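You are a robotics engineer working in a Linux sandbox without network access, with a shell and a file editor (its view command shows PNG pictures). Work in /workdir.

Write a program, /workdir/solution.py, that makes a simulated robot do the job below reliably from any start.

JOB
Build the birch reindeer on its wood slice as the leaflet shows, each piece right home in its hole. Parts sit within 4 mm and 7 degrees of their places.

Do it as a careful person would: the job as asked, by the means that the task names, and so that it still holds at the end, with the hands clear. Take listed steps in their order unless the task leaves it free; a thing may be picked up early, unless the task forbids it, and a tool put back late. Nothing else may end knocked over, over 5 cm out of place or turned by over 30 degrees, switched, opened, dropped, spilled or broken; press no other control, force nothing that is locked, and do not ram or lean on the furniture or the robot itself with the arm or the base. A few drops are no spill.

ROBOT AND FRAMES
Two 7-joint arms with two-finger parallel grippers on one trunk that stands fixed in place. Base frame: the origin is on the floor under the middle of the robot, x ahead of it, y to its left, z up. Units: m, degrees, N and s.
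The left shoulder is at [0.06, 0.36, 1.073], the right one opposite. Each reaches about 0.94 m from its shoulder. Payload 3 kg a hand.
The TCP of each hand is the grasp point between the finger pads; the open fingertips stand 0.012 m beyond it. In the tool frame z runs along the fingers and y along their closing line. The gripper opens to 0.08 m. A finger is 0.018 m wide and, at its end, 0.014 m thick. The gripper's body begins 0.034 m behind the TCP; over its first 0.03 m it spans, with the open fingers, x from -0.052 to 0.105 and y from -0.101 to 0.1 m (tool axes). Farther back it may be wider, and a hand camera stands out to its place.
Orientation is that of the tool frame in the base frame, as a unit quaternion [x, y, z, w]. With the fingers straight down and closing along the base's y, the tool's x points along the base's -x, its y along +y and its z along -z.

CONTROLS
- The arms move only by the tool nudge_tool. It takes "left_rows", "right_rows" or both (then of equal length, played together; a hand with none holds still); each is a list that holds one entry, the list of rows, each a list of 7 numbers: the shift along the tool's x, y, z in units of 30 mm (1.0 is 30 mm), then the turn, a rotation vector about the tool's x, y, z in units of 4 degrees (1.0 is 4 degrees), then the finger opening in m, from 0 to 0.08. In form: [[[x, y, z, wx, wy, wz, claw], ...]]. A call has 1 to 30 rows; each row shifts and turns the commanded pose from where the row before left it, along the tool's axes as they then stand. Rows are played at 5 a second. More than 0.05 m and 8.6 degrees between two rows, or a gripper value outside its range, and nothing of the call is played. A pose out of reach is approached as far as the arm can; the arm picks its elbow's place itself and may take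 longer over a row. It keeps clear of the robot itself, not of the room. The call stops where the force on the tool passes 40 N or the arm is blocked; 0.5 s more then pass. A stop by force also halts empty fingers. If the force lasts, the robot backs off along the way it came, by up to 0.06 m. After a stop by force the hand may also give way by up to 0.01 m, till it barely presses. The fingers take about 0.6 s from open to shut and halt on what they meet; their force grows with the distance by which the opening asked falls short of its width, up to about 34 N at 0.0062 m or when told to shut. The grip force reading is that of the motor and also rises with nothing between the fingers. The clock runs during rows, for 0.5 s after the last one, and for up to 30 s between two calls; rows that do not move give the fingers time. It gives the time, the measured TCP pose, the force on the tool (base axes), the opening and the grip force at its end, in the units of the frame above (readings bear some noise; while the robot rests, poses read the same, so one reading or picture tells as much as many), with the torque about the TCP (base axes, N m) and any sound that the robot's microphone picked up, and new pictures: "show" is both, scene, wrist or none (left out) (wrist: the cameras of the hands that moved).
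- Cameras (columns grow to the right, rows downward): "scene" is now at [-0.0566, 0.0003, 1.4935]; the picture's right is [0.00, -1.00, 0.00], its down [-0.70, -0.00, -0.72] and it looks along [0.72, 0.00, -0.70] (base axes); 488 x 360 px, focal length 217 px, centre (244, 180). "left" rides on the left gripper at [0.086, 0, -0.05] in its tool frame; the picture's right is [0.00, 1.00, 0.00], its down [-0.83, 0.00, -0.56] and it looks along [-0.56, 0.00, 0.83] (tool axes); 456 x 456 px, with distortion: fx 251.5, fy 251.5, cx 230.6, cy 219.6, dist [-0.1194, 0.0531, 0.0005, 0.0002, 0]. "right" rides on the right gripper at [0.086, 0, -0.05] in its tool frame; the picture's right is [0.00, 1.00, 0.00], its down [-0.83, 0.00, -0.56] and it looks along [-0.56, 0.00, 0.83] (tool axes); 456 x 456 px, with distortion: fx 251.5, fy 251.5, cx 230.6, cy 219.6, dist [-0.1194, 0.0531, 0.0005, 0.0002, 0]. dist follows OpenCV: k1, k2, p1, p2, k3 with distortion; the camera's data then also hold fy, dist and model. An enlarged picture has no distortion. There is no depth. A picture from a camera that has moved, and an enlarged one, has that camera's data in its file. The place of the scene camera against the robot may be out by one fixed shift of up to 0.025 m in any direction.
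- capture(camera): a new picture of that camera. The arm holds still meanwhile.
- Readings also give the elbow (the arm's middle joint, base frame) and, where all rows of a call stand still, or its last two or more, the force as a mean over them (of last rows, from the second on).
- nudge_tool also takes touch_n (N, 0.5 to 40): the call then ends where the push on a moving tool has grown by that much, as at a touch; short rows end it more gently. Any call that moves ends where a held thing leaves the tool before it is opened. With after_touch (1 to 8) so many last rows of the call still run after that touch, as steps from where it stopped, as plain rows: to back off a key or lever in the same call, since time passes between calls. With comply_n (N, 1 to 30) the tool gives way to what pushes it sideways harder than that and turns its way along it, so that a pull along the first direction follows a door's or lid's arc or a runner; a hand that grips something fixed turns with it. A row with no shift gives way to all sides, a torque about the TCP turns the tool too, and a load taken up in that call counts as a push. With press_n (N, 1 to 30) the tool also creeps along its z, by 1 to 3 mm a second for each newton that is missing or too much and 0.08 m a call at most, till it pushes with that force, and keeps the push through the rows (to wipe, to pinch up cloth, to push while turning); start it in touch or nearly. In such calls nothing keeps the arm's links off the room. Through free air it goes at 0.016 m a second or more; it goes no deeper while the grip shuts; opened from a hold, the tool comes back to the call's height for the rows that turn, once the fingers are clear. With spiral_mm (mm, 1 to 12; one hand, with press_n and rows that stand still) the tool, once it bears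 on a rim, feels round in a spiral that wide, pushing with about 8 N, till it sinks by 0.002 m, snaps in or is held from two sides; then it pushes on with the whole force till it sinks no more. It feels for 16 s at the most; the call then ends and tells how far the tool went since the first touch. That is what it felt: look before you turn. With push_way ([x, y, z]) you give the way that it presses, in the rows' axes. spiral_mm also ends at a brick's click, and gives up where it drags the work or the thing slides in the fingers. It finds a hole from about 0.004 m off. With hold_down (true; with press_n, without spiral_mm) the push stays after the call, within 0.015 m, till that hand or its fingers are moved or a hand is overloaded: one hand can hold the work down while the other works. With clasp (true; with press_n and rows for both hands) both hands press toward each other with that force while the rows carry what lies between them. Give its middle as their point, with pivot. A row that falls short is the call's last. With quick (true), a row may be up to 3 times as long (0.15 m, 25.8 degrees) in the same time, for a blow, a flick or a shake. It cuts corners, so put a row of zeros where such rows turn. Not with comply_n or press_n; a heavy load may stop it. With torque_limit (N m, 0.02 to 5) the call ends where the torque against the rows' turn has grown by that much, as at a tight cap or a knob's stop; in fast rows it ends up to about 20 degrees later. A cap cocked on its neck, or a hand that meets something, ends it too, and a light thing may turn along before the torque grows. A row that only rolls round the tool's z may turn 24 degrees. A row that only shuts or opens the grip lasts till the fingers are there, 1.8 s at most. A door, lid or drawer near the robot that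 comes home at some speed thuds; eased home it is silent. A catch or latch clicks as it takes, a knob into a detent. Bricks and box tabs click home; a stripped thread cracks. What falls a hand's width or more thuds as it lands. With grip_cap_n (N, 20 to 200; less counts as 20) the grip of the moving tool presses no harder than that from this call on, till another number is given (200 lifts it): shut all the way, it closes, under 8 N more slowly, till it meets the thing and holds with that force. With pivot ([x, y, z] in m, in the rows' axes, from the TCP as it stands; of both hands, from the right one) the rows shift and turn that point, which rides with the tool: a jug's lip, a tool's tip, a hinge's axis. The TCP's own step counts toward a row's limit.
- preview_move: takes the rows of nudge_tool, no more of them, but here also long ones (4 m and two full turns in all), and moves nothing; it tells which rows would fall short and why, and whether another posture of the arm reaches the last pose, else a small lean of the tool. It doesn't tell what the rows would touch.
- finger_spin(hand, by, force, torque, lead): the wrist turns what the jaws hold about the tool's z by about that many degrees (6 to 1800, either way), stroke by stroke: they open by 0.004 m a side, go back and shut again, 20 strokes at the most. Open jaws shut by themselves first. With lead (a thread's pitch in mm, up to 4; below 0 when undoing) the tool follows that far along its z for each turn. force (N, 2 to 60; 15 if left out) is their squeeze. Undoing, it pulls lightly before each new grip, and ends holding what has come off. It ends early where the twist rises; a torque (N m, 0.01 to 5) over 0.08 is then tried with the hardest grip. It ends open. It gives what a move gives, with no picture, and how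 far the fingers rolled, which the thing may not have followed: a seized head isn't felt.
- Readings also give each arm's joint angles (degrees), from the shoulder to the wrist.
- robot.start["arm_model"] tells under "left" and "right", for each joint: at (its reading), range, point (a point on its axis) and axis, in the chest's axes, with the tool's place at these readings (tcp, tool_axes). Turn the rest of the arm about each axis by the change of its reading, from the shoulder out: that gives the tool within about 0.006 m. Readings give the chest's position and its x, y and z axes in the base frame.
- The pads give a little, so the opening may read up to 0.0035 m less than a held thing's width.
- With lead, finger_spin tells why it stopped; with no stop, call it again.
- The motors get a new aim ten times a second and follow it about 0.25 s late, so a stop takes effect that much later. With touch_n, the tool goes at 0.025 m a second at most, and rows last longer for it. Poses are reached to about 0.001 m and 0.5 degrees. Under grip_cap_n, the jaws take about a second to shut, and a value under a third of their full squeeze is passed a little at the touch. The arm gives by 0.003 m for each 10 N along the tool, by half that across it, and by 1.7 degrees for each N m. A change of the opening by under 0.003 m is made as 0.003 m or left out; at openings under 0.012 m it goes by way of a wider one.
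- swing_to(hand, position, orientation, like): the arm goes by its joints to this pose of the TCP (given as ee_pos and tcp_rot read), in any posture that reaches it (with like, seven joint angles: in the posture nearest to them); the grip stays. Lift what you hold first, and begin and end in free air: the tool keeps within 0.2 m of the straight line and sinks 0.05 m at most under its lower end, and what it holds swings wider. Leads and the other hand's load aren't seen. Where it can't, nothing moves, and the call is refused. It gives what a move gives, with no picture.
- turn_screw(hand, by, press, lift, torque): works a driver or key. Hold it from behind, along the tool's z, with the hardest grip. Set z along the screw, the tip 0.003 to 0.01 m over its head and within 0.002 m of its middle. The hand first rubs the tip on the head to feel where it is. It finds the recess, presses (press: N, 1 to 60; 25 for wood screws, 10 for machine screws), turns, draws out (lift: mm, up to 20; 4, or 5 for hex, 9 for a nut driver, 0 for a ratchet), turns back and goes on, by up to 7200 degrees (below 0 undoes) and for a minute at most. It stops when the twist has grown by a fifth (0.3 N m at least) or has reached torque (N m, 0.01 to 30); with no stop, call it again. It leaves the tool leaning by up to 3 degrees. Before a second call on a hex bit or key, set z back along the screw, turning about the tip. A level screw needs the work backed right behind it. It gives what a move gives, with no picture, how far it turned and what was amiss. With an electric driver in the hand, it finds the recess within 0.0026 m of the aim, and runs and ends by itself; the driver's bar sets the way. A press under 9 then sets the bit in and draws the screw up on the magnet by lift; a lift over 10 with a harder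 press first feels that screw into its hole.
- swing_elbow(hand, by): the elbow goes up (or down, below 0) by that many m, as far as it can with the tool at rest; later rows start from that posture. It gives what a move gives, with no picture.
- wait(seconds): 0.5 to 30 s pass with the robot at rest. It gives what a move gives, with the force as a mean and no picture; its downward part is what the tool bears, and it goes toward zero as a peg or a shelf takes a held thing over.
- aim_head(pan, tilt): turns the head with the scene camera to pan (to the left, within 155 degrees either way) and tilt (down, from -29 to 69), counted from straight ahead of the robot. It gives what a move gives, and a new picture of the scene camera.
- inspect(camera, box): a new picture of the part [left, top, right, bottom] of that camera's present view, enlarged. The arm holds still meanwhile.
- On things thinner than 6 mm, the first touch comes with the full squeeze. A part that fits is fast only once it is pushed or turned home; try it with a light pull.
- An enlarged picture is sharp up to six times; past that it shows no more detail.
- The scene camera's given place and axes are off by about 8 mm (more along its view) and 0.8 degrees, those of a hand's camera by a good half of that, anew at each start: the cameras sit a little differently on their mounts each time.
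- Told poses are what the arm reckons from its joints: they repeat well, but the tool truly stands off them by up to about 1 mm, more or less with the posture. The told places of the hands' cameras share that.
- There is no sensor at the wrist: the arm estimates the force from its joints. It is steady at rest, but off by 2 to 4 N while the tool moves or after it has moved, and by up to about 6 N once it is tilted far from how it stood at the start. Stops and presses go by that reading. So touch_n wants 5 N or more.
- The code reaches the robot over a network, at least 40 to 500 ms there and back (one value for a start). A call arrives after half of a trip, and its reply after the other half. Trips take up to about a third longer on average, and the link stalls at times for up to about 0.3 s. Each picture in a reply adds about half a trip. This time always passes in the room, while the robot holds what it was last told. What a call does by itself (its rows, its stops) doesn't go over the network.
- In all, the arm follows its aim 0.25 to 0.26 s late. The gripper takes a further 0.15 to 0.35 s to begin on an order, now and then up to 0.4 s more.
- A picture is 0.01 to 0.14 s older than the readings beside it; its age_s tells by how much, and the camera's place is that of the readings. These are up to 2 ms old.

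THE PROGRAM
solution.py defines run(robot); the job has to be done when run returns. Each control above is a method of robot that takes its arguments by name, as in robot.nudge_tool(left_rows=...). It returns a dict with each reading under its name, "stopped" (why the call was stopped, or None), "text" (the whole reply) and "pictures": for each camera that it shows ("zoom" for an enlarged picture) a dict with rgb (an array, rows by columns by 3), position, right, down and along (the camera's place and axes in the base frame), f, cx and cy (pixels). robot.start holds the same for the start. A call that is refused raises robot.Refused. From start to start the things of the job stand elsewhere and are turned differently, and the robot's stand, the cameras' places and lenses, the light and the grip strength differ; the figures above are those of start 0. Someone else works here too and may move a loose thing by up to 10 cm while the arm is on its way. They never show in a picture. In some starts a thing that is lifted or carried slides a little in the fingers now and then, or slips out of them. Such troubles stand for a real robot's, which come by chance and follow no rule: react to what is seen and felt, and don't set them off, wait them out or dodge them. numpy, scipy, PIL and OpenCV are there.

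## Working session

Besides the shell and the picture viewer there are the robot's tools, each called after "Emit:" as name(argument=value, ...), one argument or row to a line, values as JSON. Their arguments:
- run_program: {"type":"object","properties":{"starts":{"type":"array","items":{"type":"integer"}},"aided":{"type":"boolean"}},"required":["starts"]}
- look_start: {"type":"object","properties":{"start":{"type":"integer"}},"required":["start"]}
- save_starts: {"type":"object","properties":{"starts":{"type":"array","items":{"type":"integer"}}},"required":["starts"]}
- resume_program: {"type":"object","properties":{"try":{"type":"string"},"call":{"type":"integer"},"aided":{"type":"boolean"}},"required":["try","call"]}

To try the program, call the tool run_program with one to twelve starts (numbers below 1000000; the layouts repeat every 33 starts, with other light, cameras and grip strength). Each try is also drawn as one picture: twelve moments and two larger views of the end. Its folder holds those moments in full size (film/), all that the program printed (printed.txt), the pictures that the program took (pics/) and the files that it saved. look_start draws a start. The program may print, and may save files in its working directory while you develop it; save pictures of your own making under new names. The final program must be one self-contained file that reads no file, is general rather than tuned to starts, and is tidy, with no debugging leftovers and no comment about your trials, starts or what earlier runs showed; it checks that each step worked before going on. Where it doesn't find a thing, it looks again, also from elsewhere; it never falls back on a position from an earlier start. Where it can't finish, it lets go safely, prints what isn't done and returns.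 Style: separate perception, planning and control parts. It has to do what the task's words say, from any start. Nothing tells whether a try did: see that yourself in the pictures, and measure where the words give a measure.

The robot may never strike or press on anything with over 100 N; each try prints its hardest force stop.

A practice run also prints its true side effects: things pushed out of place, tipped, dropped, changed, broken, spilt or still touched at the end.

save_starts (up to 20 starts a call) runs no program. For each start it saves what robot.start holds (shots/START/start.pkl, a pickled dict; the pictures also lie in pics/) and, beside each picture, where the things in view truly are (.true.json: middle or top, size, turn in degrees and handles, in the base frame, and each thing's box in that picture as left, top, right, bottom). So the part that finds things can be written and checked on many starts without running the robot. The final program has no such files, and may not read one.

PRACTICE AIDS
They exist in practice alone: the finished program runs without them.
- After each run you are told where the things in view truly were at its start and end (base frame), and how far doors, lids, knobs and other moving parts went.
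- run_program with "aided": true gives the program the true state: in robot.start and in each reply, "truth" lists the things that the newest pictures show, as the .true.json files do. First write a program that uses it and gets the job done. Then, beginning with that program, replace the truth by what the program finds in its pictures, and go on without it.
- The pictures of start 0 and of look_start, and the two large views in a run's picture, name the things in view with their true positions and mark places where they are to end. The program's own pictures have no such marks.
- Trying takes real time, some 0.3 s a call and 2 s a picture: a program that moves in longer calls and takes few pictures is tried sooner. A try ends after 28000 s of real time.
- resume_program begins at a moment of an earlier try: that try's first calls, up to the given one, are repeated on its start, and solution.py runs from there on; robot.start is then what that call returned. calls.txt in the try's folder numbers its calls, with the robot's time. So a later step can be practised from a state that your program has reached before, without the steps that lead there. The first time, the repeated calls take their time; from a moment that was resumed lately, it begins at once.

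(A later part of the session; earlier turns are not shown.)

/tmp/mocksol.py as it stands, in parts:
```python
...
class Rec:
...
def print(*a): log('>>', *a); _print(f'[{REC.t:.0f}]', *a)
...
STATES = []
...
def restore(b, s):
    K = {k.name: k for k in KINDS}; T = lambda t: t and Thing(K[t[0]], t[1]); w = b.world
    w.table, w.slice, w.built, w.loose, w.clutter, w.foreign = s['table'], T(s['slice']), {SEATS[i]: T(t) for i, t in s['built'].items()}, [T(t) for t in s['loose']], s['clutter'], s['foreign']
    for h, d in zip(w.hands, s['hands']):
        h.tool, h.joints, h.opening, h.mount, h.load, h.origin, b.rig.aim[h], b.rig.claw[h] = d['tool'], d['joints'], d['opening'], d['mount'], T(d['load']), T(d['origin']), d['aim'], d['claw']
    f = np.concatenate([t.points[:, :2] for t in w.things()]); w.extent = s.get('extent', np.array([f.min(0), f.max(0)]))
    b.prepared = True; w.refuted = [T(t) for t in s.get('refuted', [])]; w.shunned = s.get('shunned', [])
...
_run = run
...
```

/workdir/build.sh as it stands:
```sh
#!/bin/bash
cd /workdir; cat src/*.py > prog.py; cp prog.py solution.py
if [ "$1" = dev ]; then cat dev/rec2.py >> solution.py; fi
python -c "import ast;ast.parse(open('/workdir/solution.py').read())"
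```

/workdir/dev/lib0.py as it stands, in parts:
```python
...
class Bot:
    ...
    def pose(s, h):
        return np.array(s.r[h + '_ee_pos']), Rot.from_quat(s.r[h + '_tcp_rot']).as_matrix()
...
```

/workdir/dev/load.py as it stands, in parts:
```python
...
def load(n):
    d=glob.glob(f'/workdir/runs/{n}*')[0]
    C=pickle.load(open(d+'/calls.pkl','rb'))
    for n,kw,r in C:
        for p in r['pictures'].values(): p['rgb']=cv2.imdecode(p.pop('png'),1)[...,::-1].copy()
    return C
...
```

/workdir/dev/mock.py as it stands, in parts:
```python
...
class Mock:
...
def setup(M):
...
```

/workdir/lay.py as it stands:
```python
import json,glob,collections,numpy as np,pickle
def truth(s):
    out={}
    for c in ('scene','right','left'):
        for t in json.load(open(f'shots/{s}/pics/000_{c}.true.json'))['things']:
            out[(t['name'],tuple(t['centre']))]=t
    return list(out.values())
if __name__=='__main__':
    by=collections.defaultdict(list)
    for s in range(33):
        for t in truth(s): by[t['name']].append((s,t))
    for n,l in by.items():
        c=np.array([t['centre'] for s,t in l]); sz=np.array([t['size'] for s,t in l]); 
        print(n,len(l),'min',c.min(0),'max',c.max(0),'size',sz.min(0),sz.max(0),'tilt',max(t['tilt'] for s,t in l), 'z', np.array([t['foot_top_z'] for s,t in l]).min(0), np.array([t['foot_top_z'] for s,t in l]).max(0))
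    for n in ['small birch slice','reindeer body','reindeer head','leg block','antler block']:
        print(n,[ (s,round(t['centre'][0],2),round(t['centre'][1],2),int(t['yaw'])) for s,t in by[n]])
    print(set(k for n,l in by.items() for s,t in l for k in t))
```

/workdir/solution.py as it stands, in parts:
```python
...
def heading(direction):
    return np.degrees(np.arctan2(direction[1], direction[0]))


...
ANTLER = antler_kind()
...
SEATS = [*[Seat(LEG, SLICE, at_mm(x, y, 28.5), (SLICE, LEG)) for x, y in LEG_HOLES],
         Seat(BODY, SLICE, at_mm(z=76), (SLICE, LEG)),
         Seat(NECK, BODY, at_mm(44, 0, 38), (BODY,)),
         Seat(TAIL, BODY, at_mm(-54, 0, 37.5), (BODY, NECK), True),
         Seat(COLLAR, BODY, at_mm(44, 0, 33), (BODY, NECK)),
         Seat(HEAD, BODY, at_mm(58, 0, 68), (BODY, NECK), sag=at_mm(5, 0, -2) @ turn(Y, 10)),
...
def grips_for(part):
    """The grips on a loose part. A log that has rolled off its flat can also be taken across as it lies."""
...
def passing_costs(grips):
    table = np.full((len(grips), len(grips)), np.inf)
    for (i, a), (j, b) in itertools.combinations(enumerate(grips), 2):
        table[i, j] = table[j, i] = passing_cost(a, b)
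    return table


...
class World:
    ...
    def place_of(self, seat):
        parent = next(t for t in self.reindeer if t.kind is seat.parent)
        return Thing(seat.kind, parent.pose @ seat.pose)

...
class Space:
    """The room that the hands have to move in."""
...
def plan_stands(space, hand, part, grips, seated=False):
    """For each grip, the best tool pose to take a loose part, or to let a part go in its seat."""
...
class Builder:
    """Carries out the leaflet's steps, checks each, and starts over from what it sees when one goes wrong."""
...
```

```bash
cd /workdir && cat src/35_edges.py
```

```text
# ---------- one thing, by its edges ----------

@dataclass
class Leeway:
    """How far a thing may be from its expected pose: along and about three axes, in mm and degrees."""
    shifts: tuple
    turns: tuple
    axes: np.ndarray = field(default_factory=lambda: np.eye(3))

    @property
    def sigma(self):
        return np.r_[np.array(self.shifts) * MM, np.radians(self.turns)]

    def about(self, pose):
        return Leeway(self.shifts, self.turns, pose[:3, :3])

    def strayed(self, guess, pose):
        turned = Rotation.from_matrix(pose[:3, :3] @ guess[:3, :3].T).as_rotvec()
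        return np.r_[(pose[:3, 3] - guess[:3, 3]) @ self.axes, turned @ self.axes]


UNTUNED_LEEWAY = Leeway((6, 6, 5), (0.8, 0.8, 4))
STANDING_LEEWAY = Leeway((5, 5, 0.7), (0.8, 0.8, 6))
FALLEN_LEEWAY = Leeway((5, 5, 2.5), (7, 7, 8))
ROLLING_LEEWAY = Leeway((4, 4, 0.7), (10, 0.8, 6))              # of a log on its round back, with x along it
SHANK_LEEWAY = Leeway((0.4, 0.4, 0.4), (3, 3, 4))
GUIDE_LEEWAY = Leeway((3, 3, 0.4), (0.25, 0.25, 3))
WOBBLE_LEEWAY = Leeway((2.5, 2.5, 1.5), (3, 2, 4))              # of the head on its neck, in its own axes
LOAD_LEEWAY = Leeway((3, 0.4, 3), (0.8, 5, 1.2))                # in the tool's axes
ROLLED_LEEWAY = Leeway((3, 0.4, 3), (3, 5, 3))                  # of a pin or a log that was taken up fallen over
SLID_LEEWAY = Leeway((6, 0.4, 6), (2.5, 7, 2.5))
PASSING_LEEWAY = Leeway((0.8, 1.2, 0.8), (0.6, 0.7, 0.8))
SEATED_LEEWAY = Leeway((1.5, 1.5, 4), (1.2, 1.2, 4))            # in the seat's axes
STILL_LEEWAY = Leeway((0.4, 0.4, 0.4), (0.2, 0.2, 0.2))         # of what has not moved
ARMS_LEEWAY = Leeway((1.5, 1.5, 1.5), (0.25, 0.25, 0.25))       # between what the two arms reckon


@dataclass
class Sighting:
    pose: np.ndarray
    support: float          # the share of its visible edges that the pictures bear out
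    samples: int            # how many edge samples were visible

    @property
    def evidence(self):
        """For choosing between poses that show more and less of a thing."""
        return self.samples * (self.support - 0.4)

    def out_of(self, expected):
        """The same, counted against at least so many samples: slipping out of sight bears nothing out."""
        samples = max(self.samples, expected)
        return Sighting(self.pose, self.support * (self.samples + 4) / (samples + 4), samples)


class EdgeFinder:
    """Compares the edges of known shapes with one view."""

    def __init__(self, view, blockers):
        self.view = view
        self.blockers = [s.grown(0.7 * MM) for s in view.hand_solids + blockers]

    def image(self):
        return cv2.GaussianBlur(self.view.image, (0, 0), 0.7)

    def visible_edge(self, kind, pose):
        edge = placed_edge(pose, kind.outline(pose, self.view.eye))
        pixels, _ = self.view.project(edge[:, 0])
        ends, _ = self.view.project(edge[:, 0] + 0.1 * MM * unit(edge[:, 1]))
        length, inside = np.linalg.norm(ends - pixels, axis=1), self.view.inside(pixels, 4)
        return edge[inside & (length > 0.15 * length[inside].max(initial=0))
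                    & ~hidden(self.view.eye, edge[:, 0], self.blockers, 0)]

    def in_picture(self, edge):
        """Pixels, pixel sizes and normals of edge samples; a normal points away from the dark side."""
        pixels, depth = self.view.project(edge[:, 0])
        normal = unit(self.view.project(edge[:, 0] + 0.1 * MM * edge[:, 1])[0] - pixels)[:, ::-1] * [1, -1]
        darker = self.view.project(edge[:, 0] + 0.1 * MM * edge[:, 2])[0] - pixels
        return pixels, depth / self.view.focal, normal * np.where((normal * darker).sum(1) > 0, -1, 1)[:, None]

    def slopes(self, edge, pivot, axes):
        """How far each edge sample moves across itself as the thing shifts, and turns about the pivot."""
        pixels, _, normal = self.in_picture(edge)
        rays = (pixels - self.view.centre) / self.view.focal
        across = np.c_[normal, -(normal * rays).sum(1)] @ self.view.camera[:3, :3].T
        return np.c_[across @ axes, np.cross(edge[:, 0] - pivot, across) @ axes]

    def nearest_edges(self, pixels, normal, signed, reach):
        """For each sample, the offset along its normal to the likeliest edge, and that edge's strength."""
        stride = max(1.0, reach / 12)
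        steps = np.arange(-int(reach / stride) - 5, int(reach / stride) + 6) * stride
        profile = 0
        for side in (-2.0, 0.0, 2.0):
            at = pixels[:, None] + steps[:, None] * normal[:, None] + side * (normal[:, ::-1] * [1, -1])[:, None]
            profile = profile + cv2.remap(self.image, at.astype(np.float32), None, cv2.INTER_LINEAR,
                                          borderMode=cv2.BORDER_REPLICATE) / 3
        slope = ndimage.gaussian_filter1d(profile, 1.2, axis=1, order=1)
        relative = slope / (ndimage.uniform_filter1d(profile, 9, axis=1) + 8)
        light = relative.mean(-1)
        tint = np.linalg.norm(relative - light[..., None], axis=-1)
        strength = np.where(signed[:, None], np.maximum(light, 0), np.hypot(light, 2.5 * tint))
        peak = (strength >= ndimage.maximum_filter1d(strength, 3, axis=1)) & (np.abs(steps) <= reach)
        merit = np.sqrt(np.minimum(strength, 0.25)) * np.exp(-0.5 * (steps / (0.8 * reach)) ** 2) * peak
        best, rows = np.clip(merit.argmax(1), 3, len(steps) - 4), np.arange(len(pixels))
        around = best[:, None] + np.arange(-3, 4)
        rise = (slope[rows[:, None], around] * unit(slope[rows, best])[:, None]).sum(-1)
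        rise = np.maximum(rise - 0.55 * rise.max(1, keepdims=True), 0) + 1e-9
        return (rise * steps[around]).sum(1) / rise.sum(1), strength[rows, best] * (merit.max(1) > 0)

    def matches(self, kind, pose, axes, reach):
        """A row for each visible edge sample: its slopes, the way to its match, how clear that is, the pixel size."""
        edge = self.visible_edge(kind, pose)
        if not len(edge):
            return np.zeros((0, 9))
        pixels, size, normal = self.in_picture(edge)
        offset, strength = self.nearest_edges(pixels, normal, edge[:, 2].any(1), max(4.0, reach / size.mean()))
        return np.c_[self.slopes(edge, pose[:3, 3], axes), offset * size, ramp(strength, 0.008, 0.03), size]

    def colours(self, kind, pose):
        """What the picture shows where the main body of a thing would be seen."""
        body = kind.solids[0].at(pose)
        points = body.surface(3 * MM)
        points = points[~hidden(self.view.eye, points, self.blockers + [body])]
        pixels, _ = self.view.project(points)
        u, v = (pixels[self.view.inside(pixels)] + 0.5).astype(int).T
        return self.image[v, u]

    def rater(self, kind, guess):
        """A function that tells, for poses near the guess, how well each edge sample lies on a strong edge."""
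        edge = spread(self.visible_edge(kind, guess), 130)
        if not len(edge):
            return lambda poses: np.zeros((len(poses), 0))
        _, size, normal = self.in_picture(edge)
        blur = max(1.0, 0.6 * MM / size.mean())
        logs = np.log(cv2.GaussianBlur(self.image, (0, 0), blur) + 8)
        logs = 2.5 * logs - 1.5 * logs.mean(-1, keepdims=True)
        dv, du = np.gradient(logs * blur, axis=(0, 1))
        tensor = np.stack([(du * du).mean(-1), 2 * (du * dv).mean(-1), (dv * dv).mean(-1)], -1)
        form = np.c_[normal[:, 0] ** 2, normal[:, 0] * normal[:, 1], normal[:, 1] ** 2]
        local = apply(inverse(guess), edge[:, 0])

        def rate(poses):
            pixels, _ = self.view.project(local @ poses[:, :3, :3].transpose(0, 2, 1) + poses[:, None, :3, 3])
            u, v = np.clip(pixels + 0.5, 0, np.array(self.image.shape[1::-1]) - 1).astype(int).transpose(2, 0, 1)
            there = tensor[v, u]
            across, whole = (there * form).sum(-1), there[..., 0] + there[..., 2]
            return np.maximum(2 * across / (whole + 1e-9) - 1, 0) ** 2 * np.sqrt(whole / (whole + 0.07 ** 2))

        return rate


def pull(rows, reach, strayed, sigma):
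    """The step that brings matched edge samples onto their edges, against the prior. Doubtful matches count less."""
    slopes, (wanted, found, size) = rows[:, :-3], rows[:, -3:].T
    scale, step = np.maximum(reach / 3.5, 0.6 * size), np.zeros(len(sigma))
    for _ in range(5):
        weight = found / (1 + ((wanted - slopes @ step) / scale) ** 2) ** 1.5 / edge_noise(size) ** 2
        step = np.linalg.solve(slopes.T @ (weight[:, None] * slopes) + np.diag(sigma ** -2),
                               slopes.T @ (weight * wanted) - strayed / sigma ** 2)
    return step


def fit(finders, kind, pose, guess, leeway):
    """Pulls a pose onto the nearest edges of the views, held back by the guess and its leeway."""
    for reach in np.array((1.6, 1.1, 0.7, 0.5, 0.5)) * MM:
        rows = np.concatenate([finder.matches(kind, pose, leeway.axes, reach) for finder in finders])
        step = pull(rows, reach, leeway.strayed(guess, pose), leeway.sigma)
        pose = nudged(pose, step[None], leeway.axes)[0]
    wanted, found, size = rows[:, 6:].T
    miss = np.abs(wanted - rows[:, :6] @ step) / np.maximum(0.25 * MM, size)
    return Sighting(pose, np.sum(found * (1 - ramp(miss, 0.7, 1.3))) / (len(rows) + 4), len(rows))


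def fit_together(own, errors, subjects):
    """Refines the poses of things that both hands see, along with the error, for each of the other hand's views, in
    where that hand reckons it is. Each subject is a thing, its leeway, and what may hide it. Gives poses and errors."""
    poses, others, errors = [thing.pose for thing, _, _ in subjects], list(errors), np.array(list(errors.values()))
    sigma = np.concatenate([leeway.sigma for _, leeway, _ in subjects] + [ARMS_LEEWAY.sigma[:3] / 2] * len(others))
    for reach in np.array((1.1, 1.1, 0.7, 0.5, 0.5)) * MM:
        views, blocks = [own] + [view.shifted(error) for view, error in zip(others, errors)], []
        for (k, (thing, leeway, blockers)), (j, view) in itertools.product(enumerate(subjects), enumerate(views)):
            rows = EdgeFinder(view, blockers).matches(thing.kind, poses[k], leeway.axes, reach)
            blocks.append(np.c_[np.kron(np.eye(len(subjects))[k], rows[:, :6]),
                                np.kron(np.eye(len(views))[j, 1:], -rows[:, :3] @ leeway.axes.T), rows[:, 6:]])
        strayed = [leeway.strayed(thing.pose, pose) for (thing, leeway, _), pose in zip(subjects, poses)]
        step = pull(np.concatenate(blocks), reach, np.concatenate(strayed + list(errors)), sigma)
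        poses = [nudged(poses[k], step[None, 6 * k:6 * k + 6], leeway.axes)[0] for k, (_, leeway, _) in enumerate(subjects)]
        errors = errors + step[6 * len(subjects):].reshape(-1, 3)
    return poses, dict(zip(others, errors))


def edge_noise(pixel_size):
    return np.hypot(0.3 * MM, 0.6 * pixel_size)


def likely_poses(finders, kind, guess, leeway, count):
    """A few distinct poses within the leeway whose edges lie on strong edges of the views."""
    raters = [finder.rater(kind, guess) for finder in finders]
    random, sigma = np.random.default_rng(0), leeway.sigma

    def ranked(steps):
        rates = np.concatenate([rate(nudged(guess, steps, leeway.axes)) for rate in raters], 1)
        return steps[np.argsort(0.004 * ((steps / sigma) ** 2).sum(1) - rates.sum(1) / max(1, rates.shape[1]))]

    steps = random.normal(size=(2500, 6)) * sigma
    fine = np.minimum(sigma, np.r_[[1.2 * MM] * 3, [1.5 * MM / kind.size] * 3])
    for scale in (1.0, 0.5):
        steps = ranked(steps)[:60]
        steps = np.concatenate([steps, np.repeat(steps, 12, 0) + random.normal(size=(720, 6)) * fine * scale])
    chosen = []
    for pose in nudged(guess, ranked(steps), leeway.axes):
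        if len(chosen) < count and all(kind.apart(pose, other) > 2.5 * MM for other in chosen):
            chosen.append(pose)
    return chosen


def measure(finders, kind, guess, leeway):
    """The best sighting of a thing of this kind near the guess."""
    expected = int(0.75 * sum(len(finder.visible_edge(kind, guess)) for finder in finders))
    starts = [guess] + likely_poses(finders, kind, guess, leeway, 3)
    sightings = [fit(finders, kind, start, guess, leeway).out_of(expected) for start in starts]
    seen = max(sightings, key=lambda s: s.support - 0.004 * kind.apart(s.pose, guess) / MM)
    if kind.colour == RED:
        red = redness(np.concatenate([finder.colours(kind, seen.pose) for finder in finders]))
        seen.support *= ramp((red.sum() + 1) / (len(red) + 1), 0.15, 0.45)
    return seen


def measure_turned(finders, kind, guess, leeway, axis):
    """The same for a thing that may have been turned by any angle about the z of a frame."""
    seen = measure(finders, kind, guess, leeway)
    if seen.support > 0.55:
        return seen
    others = [measure(finders, kind, axis @ turn(Z, a) @ inverse(axis) @ guess, leeway) for a in range(9, 360, 9)]
    return max([seen] + others, key=lambda s: s.support - 0.0003 * gap(s.pose, guess)[1])


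def measure_strayed(finders, kind, guess, leeway):
    """The same for a standing thing that may be well beyond its leeway: tries again from around the guess, and
    in turn from the best place so far with another heading."""
    seen = measure(finders, kind, guess, leeway)
    steps = np.random.default_rng(0).normal(size=(16, 6)) * leeway.sigma * (1.5, 1.5, 1.5, 0, 0, 2.5)
    for k, start in enumerate(nudged(guess, steps)):
        if seen.support < 0.7:
            start = start if k % 2 else frame(start[:3, :3], seen.pose[:3, 3])
            seen = max(seen, measure(finders, kind, start, leeway), key=lambda s: s.support)
    return seen


def pin_pose(finders, kind, guess, ground):
    """Finds a pin's ball near a guess, and then the way that its shank points, which has to suit the ball's height."""
    head = kind.solids[:1]
    centre = measure(finders, Kind(kind.name, kind.colour, head, [], rounded=head, spins=True), guess, FALLEN_LEEWAY).pose[:3, 3]

    def merit(rest, handicap=0):
        pose = frame(rest[:3, :3], centre)
        seen = fit(finders, kind, pose, pose, SHANK_LEEWAY)
        return seen.evidence - handicap - 30 * ramp(abs(centre[2] - ground - rest[2, 3]), 4 * MM, 10 * MM), seen.pose

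    on_tip, on_ball, lying = kind.rests
    options = [merit(on_tip), merit(on_ball)] + [merit(turn(Z, angle) @ lying) for angle in range(0, 360, 6)]
    if centre[2] - ground < on_ball[2, 3] + 8 * MM:
        options += [merit(on_ball @ turn(Z, angle) @ turn(Y, lean), 8)
                    for lean in range(8, 49, 8) for angle in np.linspace(0, 360, lean * 3 // 4, endpoint=False)]
    return max(options, key=lambda option: option[0])[1]


def measure_loose(finders, thing, ground):
    """The best sighting of a loose thing that wide views have shown. They may have mistaken its one end for the
    other, they do not show how far a log has rolled, and of a pin they show no more than the ball."""
    kind, middle = thing.kind, 17 if thing.kind is ANTLER else 0
    guesses = [pin_pose(finders, kind, thing.pose, ground) if kind in PINS else thing.pose]
    guesses += [] if kind.spins else [thing.pose @ at_mm(middle) @ turn(Z, 180) @ at_mm(-middle)]
    resting = [pose for guess in guesses if (pose := kind.at_rest(guess, ground)) is not None]
    sightings = [measure(finders, kind, pose, STANDING_LEEWAY) for pose in resting]
    if max([s.support for s in sightings], default=0) < 0.65:
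        for guess in guesses:
            seen = measure(finders, kind, guess, FALLEN_LEEWAY)
            sightings.append(replace(seen, support=seen.support - 0.06 * bool(resting)))
            if kind in LOGS and abs(guess[2, 0]) < 0.3:
                level = shift(*guess[:2, 3], ground + kind.solids[0].radius) @ turn(Z, heading(guess[:3, 0]))
                sightings += [measure(finders, kind, level @ turn(X, roll), ROLLING_LEEWAY.about(level))
                              for roll in range(60, 301, 30)]
    return max(sightings, key=lambda s: s.support)


def measure_held(finders, thing, tool, leeway):
    """The best sighting of a thing in a tool's fingers. It takes a view from the side to tell that it has sunk or
    swung there, and only its ends tell that a peg has slid along itself."""
    kind, seen = thing.kind, measure(finders, thing.kind, thing.pose, leeway)
    if seen.support < (0.6 if len(finders) > 1 else 0.35):
        sinking = unit(tool[2, 1] * tool[:3, 1] - Z)
        guesses = [tool @ turn(Y, angle) @ inverse(tool) @ thing.pose for angle in (0, 15, -15, 30, -30, 45, -45)]
        guesses += [moved(thing.pose, depth * MM * sinking) for depth in (9, 18)]
        slid = max((measure(finders, kind, pose, SLID_LEEWAY.about(tool)) for pose in guesses), key=lambda s: s.evidence)
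        seen = slid if slid.support > seen.support + 0.08 and slid.evidence > seen.evidence else seen
    if kind in PEGS:
        guesses = [seen.pose @ at_mm(z=along) for along in range(-30, 31, 3)]
        slid = max((fit(finders, kind, pose, pose, leeway) for pose in guesses), key=lambda s: s.evidence)
        seen = slid if slid.evidence > seen.evidence + 8 else seen
    return seen


def uncertainty(finders, thing, leeway, point):
    """How far off a point of a thing would be at the most, if it were measured in these views."""
    knowledge = np.diag(leeway.sigma ** -2)
    for finder in finders:
        edge = finder.visible_edge(thing.kind, thing.pose)
        slopes = finder.slopes(edge, point, leeway.axes) / edge_noise(finder.in_picture(edge)[1])[:, None]
        knowledge += slopes.T @ slopes / 16
    variance = np.linalg.inv(knowledge)
    return np.sqrt(np.trace(variance[:3, :3]) + np.trace(variance[3:, 3:]) * (15 * MM) ** 2)


def calibrate(views, sightings):
    """The camera's mount and the slice's pose that best explain where each view saw the slice, and the misfit."""
    marks = np.array(SLICE.spots + [(0, 60, 0), (0, -60, 0)]) * MM
    seen = [apply(inverse(view.camera), apply(sighting.pose, marks)) for view, sighting in zip(views, sightings)]
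    level = frame(turn(Z, heading(sightings[0].pose[:3, 0]))[:3, :3], sightings[0].pose[:3, 3])

    def unpack(x):
        return twisted(CAMERA_MOUNT, x[:6]), twisted(level, np.r_[x[6:9], 0, 0, x[9]])

    def errors(x):
        mount, pose = unpack(x)
        expected = [apply(inverse(view.tool @ mount), apply(pose, marks)) for view in views]
        misses = [e[:, :2] - s[:, :2] / s[:, 2:] * e[:, 2:] for e, s in zip(expected, seen)]
        return np.r_[np.ravel(misses) / (0.3 * MM), x[:3] / (5 * MM), x[3:6] / np.radians(0.6)]

    solution = least_squares(errors, np.zeros(10), x_scale=MM, loss="soft_l1")
    return *unpack(solution.x), 0.3 * MM * np.sqrt(np.mean(solution.fun[:-6] ** 2))
```

```bash
cd /workdir && export OMP_NUM_THREADS=1 && ./build.sh dev && cat dev/rec2.py | head -110 && (time python dev/mock.py 28) 2>&1 | tail -12; grep -n -i -E "antler" /tmp/mock28.txt | head -30 | cut -c1-170
```

```text
# ---- development only ----
import pickle, time, traceback, sys
np.set_printoptions(precision=2, suppress=True, linewidth=200)
class Rec:
    def __init__(s, robot):
        s._r = robot; s.start = robot.start; s.Refused = robot.Refused; s.calls = [('start', {}, s._slim(robot.start))]; s.t = 0; s.pics = 0; s.truth = []
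    def _slim(s, r):
        o = {k: v for k, v in r.items() if k not in ('pictures',)}
        o['pictures'] = {c: {**{k: v for k, v in p.items() if k != 'rgb'}, 'png': cv2.imencode('.jpg', p['rgb'][..., ::-1], [cv2.IMWRITE_JPEG_QUALITY, 97, cv2.IMWRITE_JPEG_SAMPLING_FACTOR, cv2.IMWRITE_JPEG_SAMPLING_FACTOR_444])[1]} for c, p in (r.get('pictures') or {}).items()}
        return o
    def __getattr__(s, n):
        f = getattr(s._r, n)
        def g(**kw):
            r = f(**kw); s.calls.append((n, kw, s._slim(r))); s.t = r.get('t', s.t); s.pics += n == 'inspect'
            if r.get('truth'): s.truth = r['truth']
            extra = [l for l in r['text'].split('\n') if any(w in l for w in ('stopped', 'sound', 'heard', 'reach', 'thud', 'click', 'block', 'clear of'))]
            if extra: log('   !!', len(s.calls) - 1, [l[:200] for l in extra])
            return r
        return g
REC = None; LOG = []; MEAS = []
def log(*a): LOG.append(f'{REC.t:6.1f} ' + ' '.join(str(x) for x in a))
_print = print
def print(*a): log('>>', *a); _print(f'[{REC.t:.0f}]', *a)
def _wrap(owner, name, fmt):
    f = owner[name] if isinstance(owner, dict) else getattr(owner, name)
    def g(*a, **k):
        t0 = time.process_time(); r = f(*a, **k); m = fmt(r, *a, **k)
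        if m: log(name, m, f'({time.process_time() - t0:.1f}s)' if time.process_time() - t0 > 1.5 else '')
        return r
    owner.__setitem__(name, g) if isinstance(owner, dict) else setattr(owner, name, g)
def _lw(l): return next((n[:-7] for n, v in globals().items() if n.endswith('_LEEWAY') and v.shifts == l.shifts and v.turns == l.turns), '?')
QUIET = [0]
def _m(r, finders, kind, guess, leeway):
    if sys._getframe(2).f_code.co_name in ('measure_turned', '<listcomp>') and sys._getframe(2).f_locals.get('seen') is not None and r.support < sys._getframe(2).f_locals['seen'].support + 0.05 and 'axis' in sys._getframe(2).f_locals: return
    d = np.r_[(r.pose[:3, 3] - guess[:3, 3]) @ leeway.axes / MM, np.degrees(Rotation.from_matrix(r.pose[:3, :3] @ guess[:3, :3].T).as_rotvec()) @ leeway.axes]
    MEAS.append(dict(t=REC.t, name=kind.name, lw=_lw(leeway), guess=guess, pose=r.pose, support=r.support, axes=leeway.axes, kind=kind.name if kind in KINDS else [kind.solids, kind.edges, kind.rounded] and None,
                     views=[dict(pic=f.view.pic if hasattr(f.view, 'pic') else PICS.get(id(f.view.image)), tool=f.view.tool, mount=f.view.mount, dots=f.view.project(f.visible_edge(kind, r.pose)[:, 0])[0].astype('f4'),
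                                 blockers=[(b.low, b.high, b.pose, b.round_axes, b.radius) for b in f.blockers] if kind in KINDS else None) for f in finders]))
    return f'#{len(MEAS) - 1} {kind.name} {_lw(leeway)} x{len(finders)} sup {r.support:.2f} n{r.samples} d {d[:3].round(1)} {d[3:].round(1)}'
PICS = {}; KEEP = []
def _p(r, *a): PICS[id(r.image)] = len(REC.calls) - 1
G = globals()
_wrap(G, 'measure', _m); _wrap(Rig, 'picture', _p)
_wrap(G, 'calibrate', lambda r, *a: f'{(difference(CAMERA_MOUNT, r[0]) * np.r_[[1e3] * 3, [57.3] * 3])} slice {r[1][:3, 3] * 1e3} {heading(r[1][:3, 0]):.1f} rms {r[2] * 1e3:.2f}')
def _tr(t): return 'NONE' if not np.isfinite(t.cost) else f"{t.hand.name} {t.cost:.1f} tilt {angle_between(t.tool[:3, 2], -Z):.0f} grip {t.grip.pose[:3, 3] * 1e3} " + 'P' * len(t.passes) + ('SR'[t.grip.rough] if t.stopover is not None else '') + ('' if t.push is None else f' push {t.push * 1e3}')
_wrap(G, 'plan_fetch', lambda r, w, seat: f'{seat.kind.name} {_tr(r[1])}')
_wrap(G, 'plan_facing', lambda r, w: f'{heading(r[0][:3, 0]):.0f} {[t.kind.name for t in r[1]]}')
_wrap(G, 'plan_rescue', lambda r, w, part: f'{part.kind.name} {_tr(r)}')
_wrap(Builder, 'line_up', lambda r, b, h, seat: ('NO WITNESS' if r is None else f'arm err {(r * 1e3).round(1)}') + f' tip {h.load.tip * 1e3} mouth {b.world.place_of(seat).mouth * 1e3}')
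_wrap(Builder, 'side_views', lambda r, b, h, *a: f'eye-tip {[((v.eye - h.held.tip) * 1e3).round() for v in r]}')
_wrap(G, 'plan_peek', lambda r, w, h, seat, gate: f'{(r - gate)[:3, 3] * 1e3} tilt {angle_between(r[:3, 2], -Z):.0f}')
_wrap(G, 'plan_review', lambda r, w, h: f'{[((t @ CAMERA_MOUNT)[:3, 3] - w.slice.position).round(2) for t in r]}')
_wrap(Survey, 'find', lambda r, s, *a: ' '.join(f'{t.kind.name}{(t.position * 1e3).round().astype(int)}{heading(t.pose[:3, 0]):.0f}' + ('' if t.pose[2, 2] > 0.99 else '!') for t in r))
GOAL = [None, None]
def _s(r, rig, hand, goal, point, *a, **k): GOAL[:] = goal, point; return f'miss {(apply(hand.tool @ inverse(goal), point) - point) * 1e3} {gap(goal, hand.tool)[1]:.2f}'
_wrap(Rig, 'home_in', _s)
def _g(r, rig, hand, goal, stride, *a, **k):
    if stride < 1.4 * MM: return f'at {((apply(hand.tool @ inverse(GOAL[0]), GOAL[1]) - GOAL[1]) * 1e3).round(1)} lag {((hand.tool - rig.aim[hand])[:3, 3] * 1e3).round(1)} F {REC.calls[-1][2][hand.name + "_ft_force"]} w {hand.opening * 1e3:.1f}'
_wrap(Rig, 'glide', _g)
_wrap(Builder, 'take', lambda r, b, hand, *a: f'width {hand.opening * 1e3:.1f}')
_wrap(Builder, 'check', lambda r, b, seat, v: f'{seat.kind.name} ' + ('GONE' if r is None else f'proud {r.proud * 1e3:.1f} twist {r.twist:.1f} sway {r.sway[:2] * 1e3}'))
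_wrap(Builder, 'slide_in', lambda r, *a: str(r))
_wrap(Builder, 'has_entered', lambda r, b, hand, seat, *a: f'{r} {(hand.held.tip - b.world.place_of(seat).mouth) @ b.world.place_of(seat).pose[:3, :3] * 1e3}')
WORLDS = []
def _w(r, b, *a):
    w = b.world; WORLDS.append(dict(t=REC.t, table=w.table, clutter=w.clutter.astype('f4'), things=[(t.kind.name, t.pose) for t in w.things()], mounts=[h.mount for h in w.hands]))
_wrap(Builder, 'find_parts', _w)
STATES = []
def _t(t): return t and (t.kind.name, t.pose)
def snapshot(b, why):
    w = b.world
    STATES.append(dict(why=why, t=REC.t, call=len(REC.calls) - 1, table=w.table, extent=w.extent, slice=_t(w.slice), built={SEATS.index(s): _t(t) for s, t in w.built.items()}, loose=[_t(t) for t in w.loose], clutter=w.clutter, foreign=w.foreign, refuted=[_t(t) for t in w.refuted], shunned=list(w.shunned),
                       hands=[dict(tool=h.tool, joints=h.joints, opening=h.opening, mount=h.mount, load=_t(h.load), origin=_t(h.origin), aim=b.rig.aim[h], claw=b.rig.claw[h]) for h in w.hands]))
def restore(b, s):
    K = {k.name: k for k in KINDS}; T = lambda t: t and Thing(K[t[0]], t[1]); w = b.world
    w.table, w.slice, w.built, w.loose, w.clutter, w.foreign = s['table'], T(s['slice']), {SEATS[i]: T(t) for i, t in s['built'].items()}, [T(t) for t in s['loose']], s['clutter'], s['foreign']
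    for h, d in zip(w.hands, s['hands']):
        h.tool, h.joints, h.opening, h.mount, h.load, h.origin, b.rig.aim[h], b.rig.claw[h] = d['tool'], d['joints'], d['opening'], d['mount'], T(d['load']), T(d['origin']), d['aim'], d['claw']
    f = np.concatenate([t.points[:, :2] for t in w.things()]); w.extent = s.get('extent', np.array([f.min(0), f.max(0)]))
    b.prepared = True; w.refuted = [T(t) for t in s.get('refuted', [])]; w.shunned = s.get('shunned', [])
def _before(name):
    f = getattr(Builder, name)
    def g(b, *a):
        why = name + ''.join(' ' + x.kind.name for x in a if isinstance(x, Seat)); snapshot(b, why); log(f'-- S{len(STATES) - 1} call {len(REC.calls) - 1}', why); return f(b, *a)
    setattr(Builder, name, g)
for _n in ('add', 'lay_out', 'put_in', 'approve', 'take_stock', 'pass_on', 'put_down', 'correct'): _before(_n)
RESUME = None
_init = Builder.__init__
def _i(b, robot):
    if RESUME: robot.start = {**RESUME[0], **{k: v for k, v in robot.start.items() if k != 'pictures'}}
    _init(b, robot)
    if RESUME: restore(b, RESUME[1])
Builder.__init__ = _i
_run = run
def run(robot):
    global REC
    REC = Rec(robot); t0 = time.time()
    try: _run(REC)
    except Exception: print(traceback.format_exc()[-1500:])
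    finally:
        _print(f'real {time.time() - t0:.0f}s cpu {time.process_time():.0f}s calls {len(REC.calls)} pics {REC.pics}')
        open('log.txt', 'w').write('\n'.join(LOG)); pickle.dump(REC.calls, open('calls.pkl', 'wb')); pickle.dump((MEAS, WORLDS), open('meas.pkl', 'wb')); pickle.dump(STATES, open('states.pkl', 'wb'))
 243.3 >> The leg is in its hole after all.
 243.3 >> The leg is in its hole after all.
 243.3 >> The body is in its hole after all.
 243.3    ?? few samples neck 0
 272.5    ?? no route right visit 0
 288.5    ?? no route right visit 1
 304.5    ?? no route right visit 2
 774.1 >> The reindeer is built, and every piece was seen in its place.

real	0m56.805s
user	0m54.292s
sys	0m0.297s
111: 485.7 -- S16 call 367 add antler
112: 485.7 plan_fetch antler right 11.0 tilt 30 grip [ 3.  0. 42.] P 
119: 542.8 -- S18 call 408 put_in antler
130: 576.2 check antler proud 0.0 twist -0.0 sway [0. 0.] 
131: 576.2 >> The antler is in.
132: 576.2 -- S19 call 439 add antler
133: 576.2 plan_rescue antler right 15.7 tilt 18 grip [12.55 -0.23 24.04] R (2.2s)
134: 576.2 plan_fetch antler right 15.7 tilt 18 grip [12.55 -0.23 24.04] R (2.4s)
141: 633.2 plan_fetch antler left 0.3 tilt 15 grip [10.  0. 28.]  
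144: 659.0 -- S21 call 496 put_in antler
155: 689.6 check antler proud 0.0 twist -0.0 sway [0. 0.] 
156: 689.6 >> The antler is in.
184: 768.6 check antler proud 0.0 twist -0.0 sway [0. 0.] 
185: 768.6 check antler proud 0.0 twist -0.0 sway [0. 0.] 
```

```bash
cd /workdir && ls /tmp/mock*.txt | wc -l; grep -h -H "plan_fetch antler" /tmp/mock*.txt | sed 's/\/tmp\/mock//; s/.txt: */ /; s/plan_fetch antler//; s/grip \[.*\]//' | awk '{k=$1; $1="";$2=""; a[k]=a[k] " |" $0} END{for(k in a) print k, a[k]}' | sort -n | cut -c1-150; echo; grep -H "plan_fetch antler" runs/0{39,40,41,42}*/log.txt | sed 's/runs\///; s/\/log.txt: */ /; s/plan_fetch antler//; s/grip \[.*\]//' | awk '{k=$1; $1="";$2=""; a[k]=a[k] " |" $0} END{for(k in a) print k, a[k]}' | sort -n | cut -c1-150
```

```text
26
0  |  right 0.8 tilt 15 |  right 0.2 tilt 15 |  right 1.0 tilt 15 |  right 1.6 tilt 30 |  right 0.7 tilt 15 |  right 0.2 tilt 15
1  |  right 0.8 tilt 15 |  right 0.6 tilt 15 |  right 0.5 tilt 15 |  right 0.0 tilt 0 |  right 0.5 tilt 15 |  right 0.0 tilt 0
2  |  right 1.0 tilt 15 |  left 0.9 tilt 30 |  right 0.5 tilt 15 |  right 0.2 tilt 0 |  right 0.5 tilt 15 |  right 0.0 tilt 0
3  |  left 2.8 tilt 30 (2.0s) |  left 10.7 tilt 45 P |  right 0.9 tilt 15 |  right 0.4 tilt 15 |  right 0.6 tilt 0 |  right 0.2 tilt 0
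4  |  right 10.0 tilt 60 P (1.8s) |  right 3.1 tilt 45 |  right 0.8 tilt 30 |  right 13.0 tilt 15 PP |  right 10.1 tilt 60 P |  left 14.4 tilt 45 PP
5  |  right 1.6 tilt 15 |  right 0.7 tilt 15 |  right 10.5 tilt 45 P |  right 15.9 tilt 20 R |  right 0.7 tilt 15 |  right 0.0 tilt 0
6  |  right 0.8 tilt 0 |  right 0.2 tilt 15 |  right 0.6 tilt 15 |  right 0.0 tilt 0 |  right 1.1 tilt 15 |  right 0.4 tilt 15
7  |  right 1.1 tilt 15 |  right 0.6 tilt 15 |  right 10.9 tilt 45 P |  right 3.9 tilt 30 |  right 0.5 tilt 15 |  right 0.1 tilt 0
8  |  right 0.6 tilt 15 |  right 0.0 tilt 0 |  right 0.8 tilt 15 |  right 0.7 tilt 15 |  right 0.6 tilt 15 |  right 0.0 tilt 0
9  |  right 16.3 tilt 20 R (4.1s) |  right 15.8 tilt 20 R |  left 1.1 tilt 30 |  left 4.0 tilt 30 |  left 1.1 tilt 30 |  left 2.3 tilt 30
10  |  right 0.5 tilt 15 |  right 0.0 tilt 0
11  |  right 0.5 tilt 15 |  right 0.0 tilt 0
12  |  right 0.7 tilt 0 |  right 0.0 tilt 0
13  |  left 9.6 tilt 45 P (2.1s) |  left 2.9 tilt 45 |  right 1.1 tilt 30 |  right 0.8 tilt 15 |  right 1.0 tilt 30 |  right 0.4 tilt 15
14  |  right 0.6 tilt 15 |  right 0.0 tilt 0
16  |  left 0.9 tilt 30 |  left 10.0 tilt 45 P |  right 10.7 tilt 60 P |  left 2.6 tilt 30 |  left 0.9 tilt 30 |  left 10.1 tilt 45 P
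18  |  right 0.6 tilt 0 |  right 0.3 tilt 15 |  right 0.6 tilt 15 |  right 0.0 tilt 0 |  right 0.6 tilt 0 |  right 0.3 tilt 15
19  |  left 0.7 tilt 15 |  left 0.7 tilt 15
20  |  right 0.7 tilt 0 |  right 0.2 tilt 15 |  right 0.7 tilt 15 |  right 0.0 tilt 0 |  right 0.7 tilt 15 |  right 0.0 tilt 0
21  |  right 2.0 tilt 15 |  left 1.0 tilt 30
24  |  right 1.2 tilt 15 |  right 0.0 tilt 0
27  |  right 10.7 tilt 30 P (1.8s) |  right 2.5 tilt 30 |  right 1.1 tilt 30 |  right 2.1 tilt 15 |  right 0.7 tilt 15 |  right 1.2 tilt 0
28  |  right 11.0 tilt 30 P |  right 15.7 tilt 18 R (2.4s) |  left 0.3 tilt 15
29  |  right 9.9 tilt 30 P (1.8s) |  left 16.6 tilt 45 PP |  left 1.8 tilt 45 |  right 10.1 tilt 30 P |  left 1.8 tilt 45 |  right 1.3 tilt 15
32  |  right 0.7 tilt 0 |  right 0.2 tilt 15 |  right 0.5 tilt 15 |  right 0.0 tilt 0 |  right 0.9 tilt 15 |  right 0.5 tilt 15

039_start149  |  right 1.0 tilt 0 |  right 0.2 tilt 15
040_start151  |  left 1.0 tilt 15 |  left 0.6 tilt 15
040_start153  |  right 1.2 tilt 15 |  right 1.7 tilt 30
040_start154  |  right 1.3 tilt 15 |  right 0.3 tilt 15
040_start155  |  right 0.7 tilt 0 |  right 0.0 tilt 0
040_start157  |  right 0.6 tilt 15 |  right 0.0 tilt 0
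040_start162  |  right 0.6 tilt 15 |  right 0.0 tilt 0
040_start163  |  right 0.6 tilt 0 |  right 0.0 tilt 0
041_start198  |  right 0.6 tilt 15 |  right 0.2 tilt 15
041_start199  |  right 0.8 tilt 15 |  right 0.0 tilt 0
041_start200  |  right 0.7 tilt 15 |  right 0.0 tilt 0
041_start201  |  right 0.7 tilt 0 |  right 0.2 tilt 15
041_start202  |  right 0.7 tilt 15 |  right 0.8 tilt 0
041_start203  |  right 0.7 tilt 15 |  right 0.1 tilt 0
041_start205  |  right 0.6 tilt 15 |  right 0.5 tilt 15
041_start206  |  right 0.9 tilt 15 |  right 1.7 tilt 30
041_start207  |  left 1.0 tilt 30 |  left 2.3 tilt 30
042_start204  |  right 0.9 tilt 15 |  right 0.3 tilt 15
```

```bash
cd /workdir && export OMP_NUM_THREADS=1 && cat > dev/mstate.py <<'E'
"""mstate.py n: runs the mock on a layout and keeps its snapshots in /tmp/mstate{n}.pkl; builder(n,k) restores one."""
import sys,pickle; sys.path.insert(0,'/workdir'); sys.path.insert(0,'/workdir/dev')
import mock, solution as S
def builder(n,k):
    M=mock.Mock(n); S.REC=S.Rec(M); b=S.Builder(M); St=pickle.load(open(f'/tmp/mstate{n}.pkl','rb'))
    if isinstance(k,tuple): k=next(i for i,s in enumerate(St) if s['why'].startswith('add') and len(s['built'])==k[0])
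    S.restore(b,St[k]); return b
if __name__=='__main__':
    for n in map(int,sys.argv[1:]):
        M=mock.Mock(n); mock.setup(M); S.LOG.clear(); S.REC=S.Rec(M); S._print=lambda *a:None
        S._run(S.REC); pickle.dump(S.STATES,open(f'/tmp/mstate{n}.pkl','wb')); open(f'/tmp/mock{n}.txt','w').write('\n'.join(S.LOG))
        sys.stdout.write(f'{n}: '+' | '.join(' '.join(l.split()[2:5]+[w for w in l.split()[5:] if w in('P','PP','R','S')]) for l in S.LOG if 'plan_fetch' in l and 'leg' not in l)+' '+S.LOG[-1][7:40]+'\n'); sys.stdout.flush()
        S.STATES.clear(); S.KEEP.clear(); S.MEAS.clear()
E
python dev/mstate.py 28 && cat > /tmp/a.py <<'E'
import sys; sys.path.insert(0,'/workdir/dev'); import mstate
from solution import *
from builtins import print
b=mstate.builder(28,(10,)); w=b.world; seat=SEATS[10]
part=next(t for t in w.loose if t.kind is ANTLER); print(part.position,heading(part.pose[:3,0]),w.slice.position,heading(w.slice.pose[:3,0]))
grips=grips_for(part); space=Space(w,[part]); place=w.place_of(seat); print(place.position,heading(place.pose[:3,0]))
def name(g): return f"({g.pose[0,3]*1e3:.0f},{g.pose[2,3]*1e3:.0f} t{np.degrees(np.arctan2(-g.pose[0,2],-g.pose[2,2])):.0f} w{int(g.pose[1,1]<0)})"
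for h in w.hands:
    print(h.name,'picks',' '.join(f'{name(g)}{s.cost:.1f}' for g,s in zip(grips,plan_stands(space,h,part,grips)) if np.isfinite(s.cost)))
    print(h.name,'puts',' '.join(f'{name(g)}{s.cost:.1f}' for g,s in zip(grips,plan_stands(space,h,place,grips,True)) if np.isfinite(s.cost)))
T=passing_costs(grips); print(len(grips),np.isfinite(T).sum())
for i,g in enumerate(grips):
    if np.isfinite(T[i]).any(): print(name(g),np.isfinite(T[i]).sum(),end='; ')
E
python /tmp/a.py
```

```text
28: neck left 0.1 | tail right 0.3 | collar left 0.1 | head left 0.1 | antler right 11.0 P | antler right 15.7 R | antler left 0.3 | nose left 1.0 >> The reindeer is built, and eve
[ 0.86 -0.31  0.76] 1.0 [0.78 0.07 0.76] 88.00000000000001
[0.79 0.12 0.93] -1.9999999999999785
left picks 
left puts (10,28 t-0 w0)0.5 (10,28 t-0 w1)0.5 (10,28 t-15 w0)0.0 (10,28 t-15 w1)0.1 (10,28 t-30 w0)1.8 (13,37 t-0 w0)0.7 (13,37 t-0 w1)0.7 (13,37 t-15 w0)0.0 (13,37 t-15 w1)0.1 (13,37 t-30 w0)0.1 (13,37 t-30 w1)0.1 (19,47 t-0 w0)1.2 (19,47 t-0 w1)1.2 (19,47 t-15 w0)0.0 (19,47 t-15 w1)0.1 (19,47 t-30 w0)0.1 (19,47 t-30 w1)0.1 (19,47 t-45 w0)0.6 (3,42 t-0 w0)0.3 (3,42 t-0 w1)0.4 (3,42 t-15 w0)0.0 (3,42 t-15 w1)0.1 (3,42 t-30 w0)0.1 (3,42 t-30 w1)0.1 (29,39 t-15 w0)0.0 (29,39 t-15 w1)0.1 (29,39 t-30 w0)0.1 (29,39 t-45 w0)1.8
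right picks (10,28 t-15 w0)0.1 (10,28 t-15 w1)0.3 (10,28 t-30 w0)0.2 (10,28 t-30 w1)0.2 (10,28 t-45 w0)1.3 (10,28 t-45 w1)1.4 (13,37 t-15 w0)0.1 (13,37 t-15 w1)0.3 (13,37 t-30 w0)0.1 (13,37 t-30 w1)0.2 (13,37 t-45 w0)1.2 (13,37 t-45 w1)1.3 (19,47 t-15 w0)0.2 (19,47 t-15 w1)0.4 (19,47 t-30 w0)0.1 (19,47 t-30 w1)0.2 (19,47 t-45 w0)1.1 (19,47 t-45 w1)1.2 (3,42 t-15 w0)0.0 (3,42 t-15 w1)0.3 (3,42 t-30 w0)0.2 (3,42 t-30 w1)0.2 (3,42 t-45 w0)1.3 (3,42 t-45 w1)1.4 (29,39 t-15 w0)0.5 (29,39 t-15 w1)0.7 (29,39 t-30 w0)0.1 (29,39 t-30 w1)0.2 (29,39 t-45 w0)1.1 (29,39 t-45 w1)1.1
right puts 
138 3432
(10,28 t-0 w0) 16; (10,28 t-0 w1) 17; (10,28 t15 w0) 15; (10,28 t15 w1) 15; (10,28 t-15 w0) 14; (10,28 t-15 w1) 15; (10,28 t30 w0) 16; (10,28 t30 w1) 15; (10,28 t-30 w0) 13; (10,28 t-30 w1) 14; (10,28 t45 w0) 18; (10,28 t45 w1) 17; (10,28 t-45 w0) 11; (10,28 t-45 w1) 12; (10,28 t-60 w0) 11; (10,28 t-60 w1) 12; (10,28 t90 w0) 12; (10,28 t90 w1) 11; (10,28 t-90 w0) 6; (10,28 t-90 w1) 8; (13,37 t-0 w0) 18; (13,37 t-0 w1) 19; (13,37 t15 w0) 17; (13,37 t15 w1) 17; (13,37 t-15 w0) 14; (13,37 t-15 w1) 15; (13,37 t30 w0) 18; (13,37 t30 w1) 17; (13,37 t-30 w0) 15; (13,37 t-30 w1) 16; (13,37 t45 w0) 18; (13,37 t45 w1) 17; (13,37 t-45 w0) 11; (13,37 t-45 w1) 12; (13,37 t60 w0) 18; (13,37 t60 w1) 17; (13,37 t-60 w0) 11; (13,37 t-60 w1) 12; (13,37 t90 w0) 12; (13,37 t90 w1) 11; (13,37 t-90 w0) 6; (13,37 t-90 w1) 8; (19,47 t-0 w0) 18; (19,47 t-0 w1) 19; (19,47 t15 w0) 18; (19,47 t15 w1) 18; (19,47 t-15 w0) 16; (19,47 t-15 w1) 18; (19,47 t30 w0) 20; (19,47 t30 w1) 19; (19,47 t-30 w0) 15; (19,47 t-30 w1) 16; (19,47 t45 w0) 18; (19,47 t45 w1) 18; (19,47 t-45 w0) 14; (19,47 t-45 w1) 14; (19,47 t60 w0) 18; (19,47 t60 w1) 17; (19,47 t-60 w0) 13; (19,47 t-60 w1) 14; (19,47 t90 w0) 14; (19,47 t90 w1) 13; (19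,47 t-90 w0) 8; (19,47 t-90 w1) 10; (3,42 t-0 w0) 18; (3,42 t-0 w1) 18; (3,42 t15 w0) 18; (3,42 t15 w1) 18; (3,42 t-15 w0) 17; (3,42 t-15 w1) 18; (3,42 t30 w0) 18; (3,42 t30 w1) 17; (3,42 t-30 w0) 19; (3,42 t-30 w1) 19; (3,42 t45 w0) 16; (3,42 t45 w1) 15; (3,42 t-45 w0) 18; (3,42 t-45 w1) 18; (3,42 t60 w0) 18; (3,42 t60 w1) 17; (3,42 t-60 w0) 18; (3,42 t-60 w1) 18; (3,42 t-90 w0) 16; (3,42 t-90 w1) 17; (29,39 t-0 w0) 18; (29,39 t-0 w1) 19; (29,39 t15 w0) 18; (29,39 t15 w1) 18; (29,39 t-15 w0) 15; (29,39 t-15 w1) 15; (29,39 t30 w0) 19; (29,39 t30 w1) 19; (29,39 t-30 w0) 13; (29,39 t-30 w1) 15; (29,39 t45 w0) 18; (29,39 t45 w1) 18; (29,39 t-45 w0) 13; (29,39 t-45 w1) 13; (29,39 t60 w0) 18; (29,39 t60 w1) 17; (29,39 t-60 w0) 9; (29,39 t-60 w1) 11; (29,39 t90 w0) 12; (29,39 t90 w1) 11; (29,39 t-90 w0) 4; (29,39 t-90 w1) 2; (25,21 t30 w0) 20; (25,21 t30 w1) 23; (25,21 t45 w0) 21; (25,21 t45 w1) 23; (25,21 t60 w0) 20; (25,21 t60 w1) 21; (25,21 t90 w0) 12; (25,21 t90 w1) 11; (25,21 t-90 w0) 2; (25,21 t-90 w1) 2; (0,-7 t90 w0) 41; (0,-7 t90 w1) 52; (0,-7 t-90 w0) 64; (0,-7 t-90 w1) 56; (0,-7 t120 w0) 71; (0,-7 t120 w1) 81; (0,-7 t-120 w0) 84; (0,-7 t-120 w1) 75; (0,-7 t150 w0) 93; (0,-7 t150 w1) 103; (0,-7 t-150 w0) 103; (0,-7 t-150 w1) 96; (0,-7 t180 w0) 104; (0,-7 t180 w1) 109; (-0,-14 t-180 w0) 104; (-0,-14 t-180 w1) 68; (-0,-8 t-45 w0) 76; (-0,-8 t-45 w1) 24; (-0,-14 t-180 w0) 104; (-0,-14 t-180 w1) 68; (-0,-8 t-45 w0) 76; (-0,-8 t-45 w1) 24; 
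```

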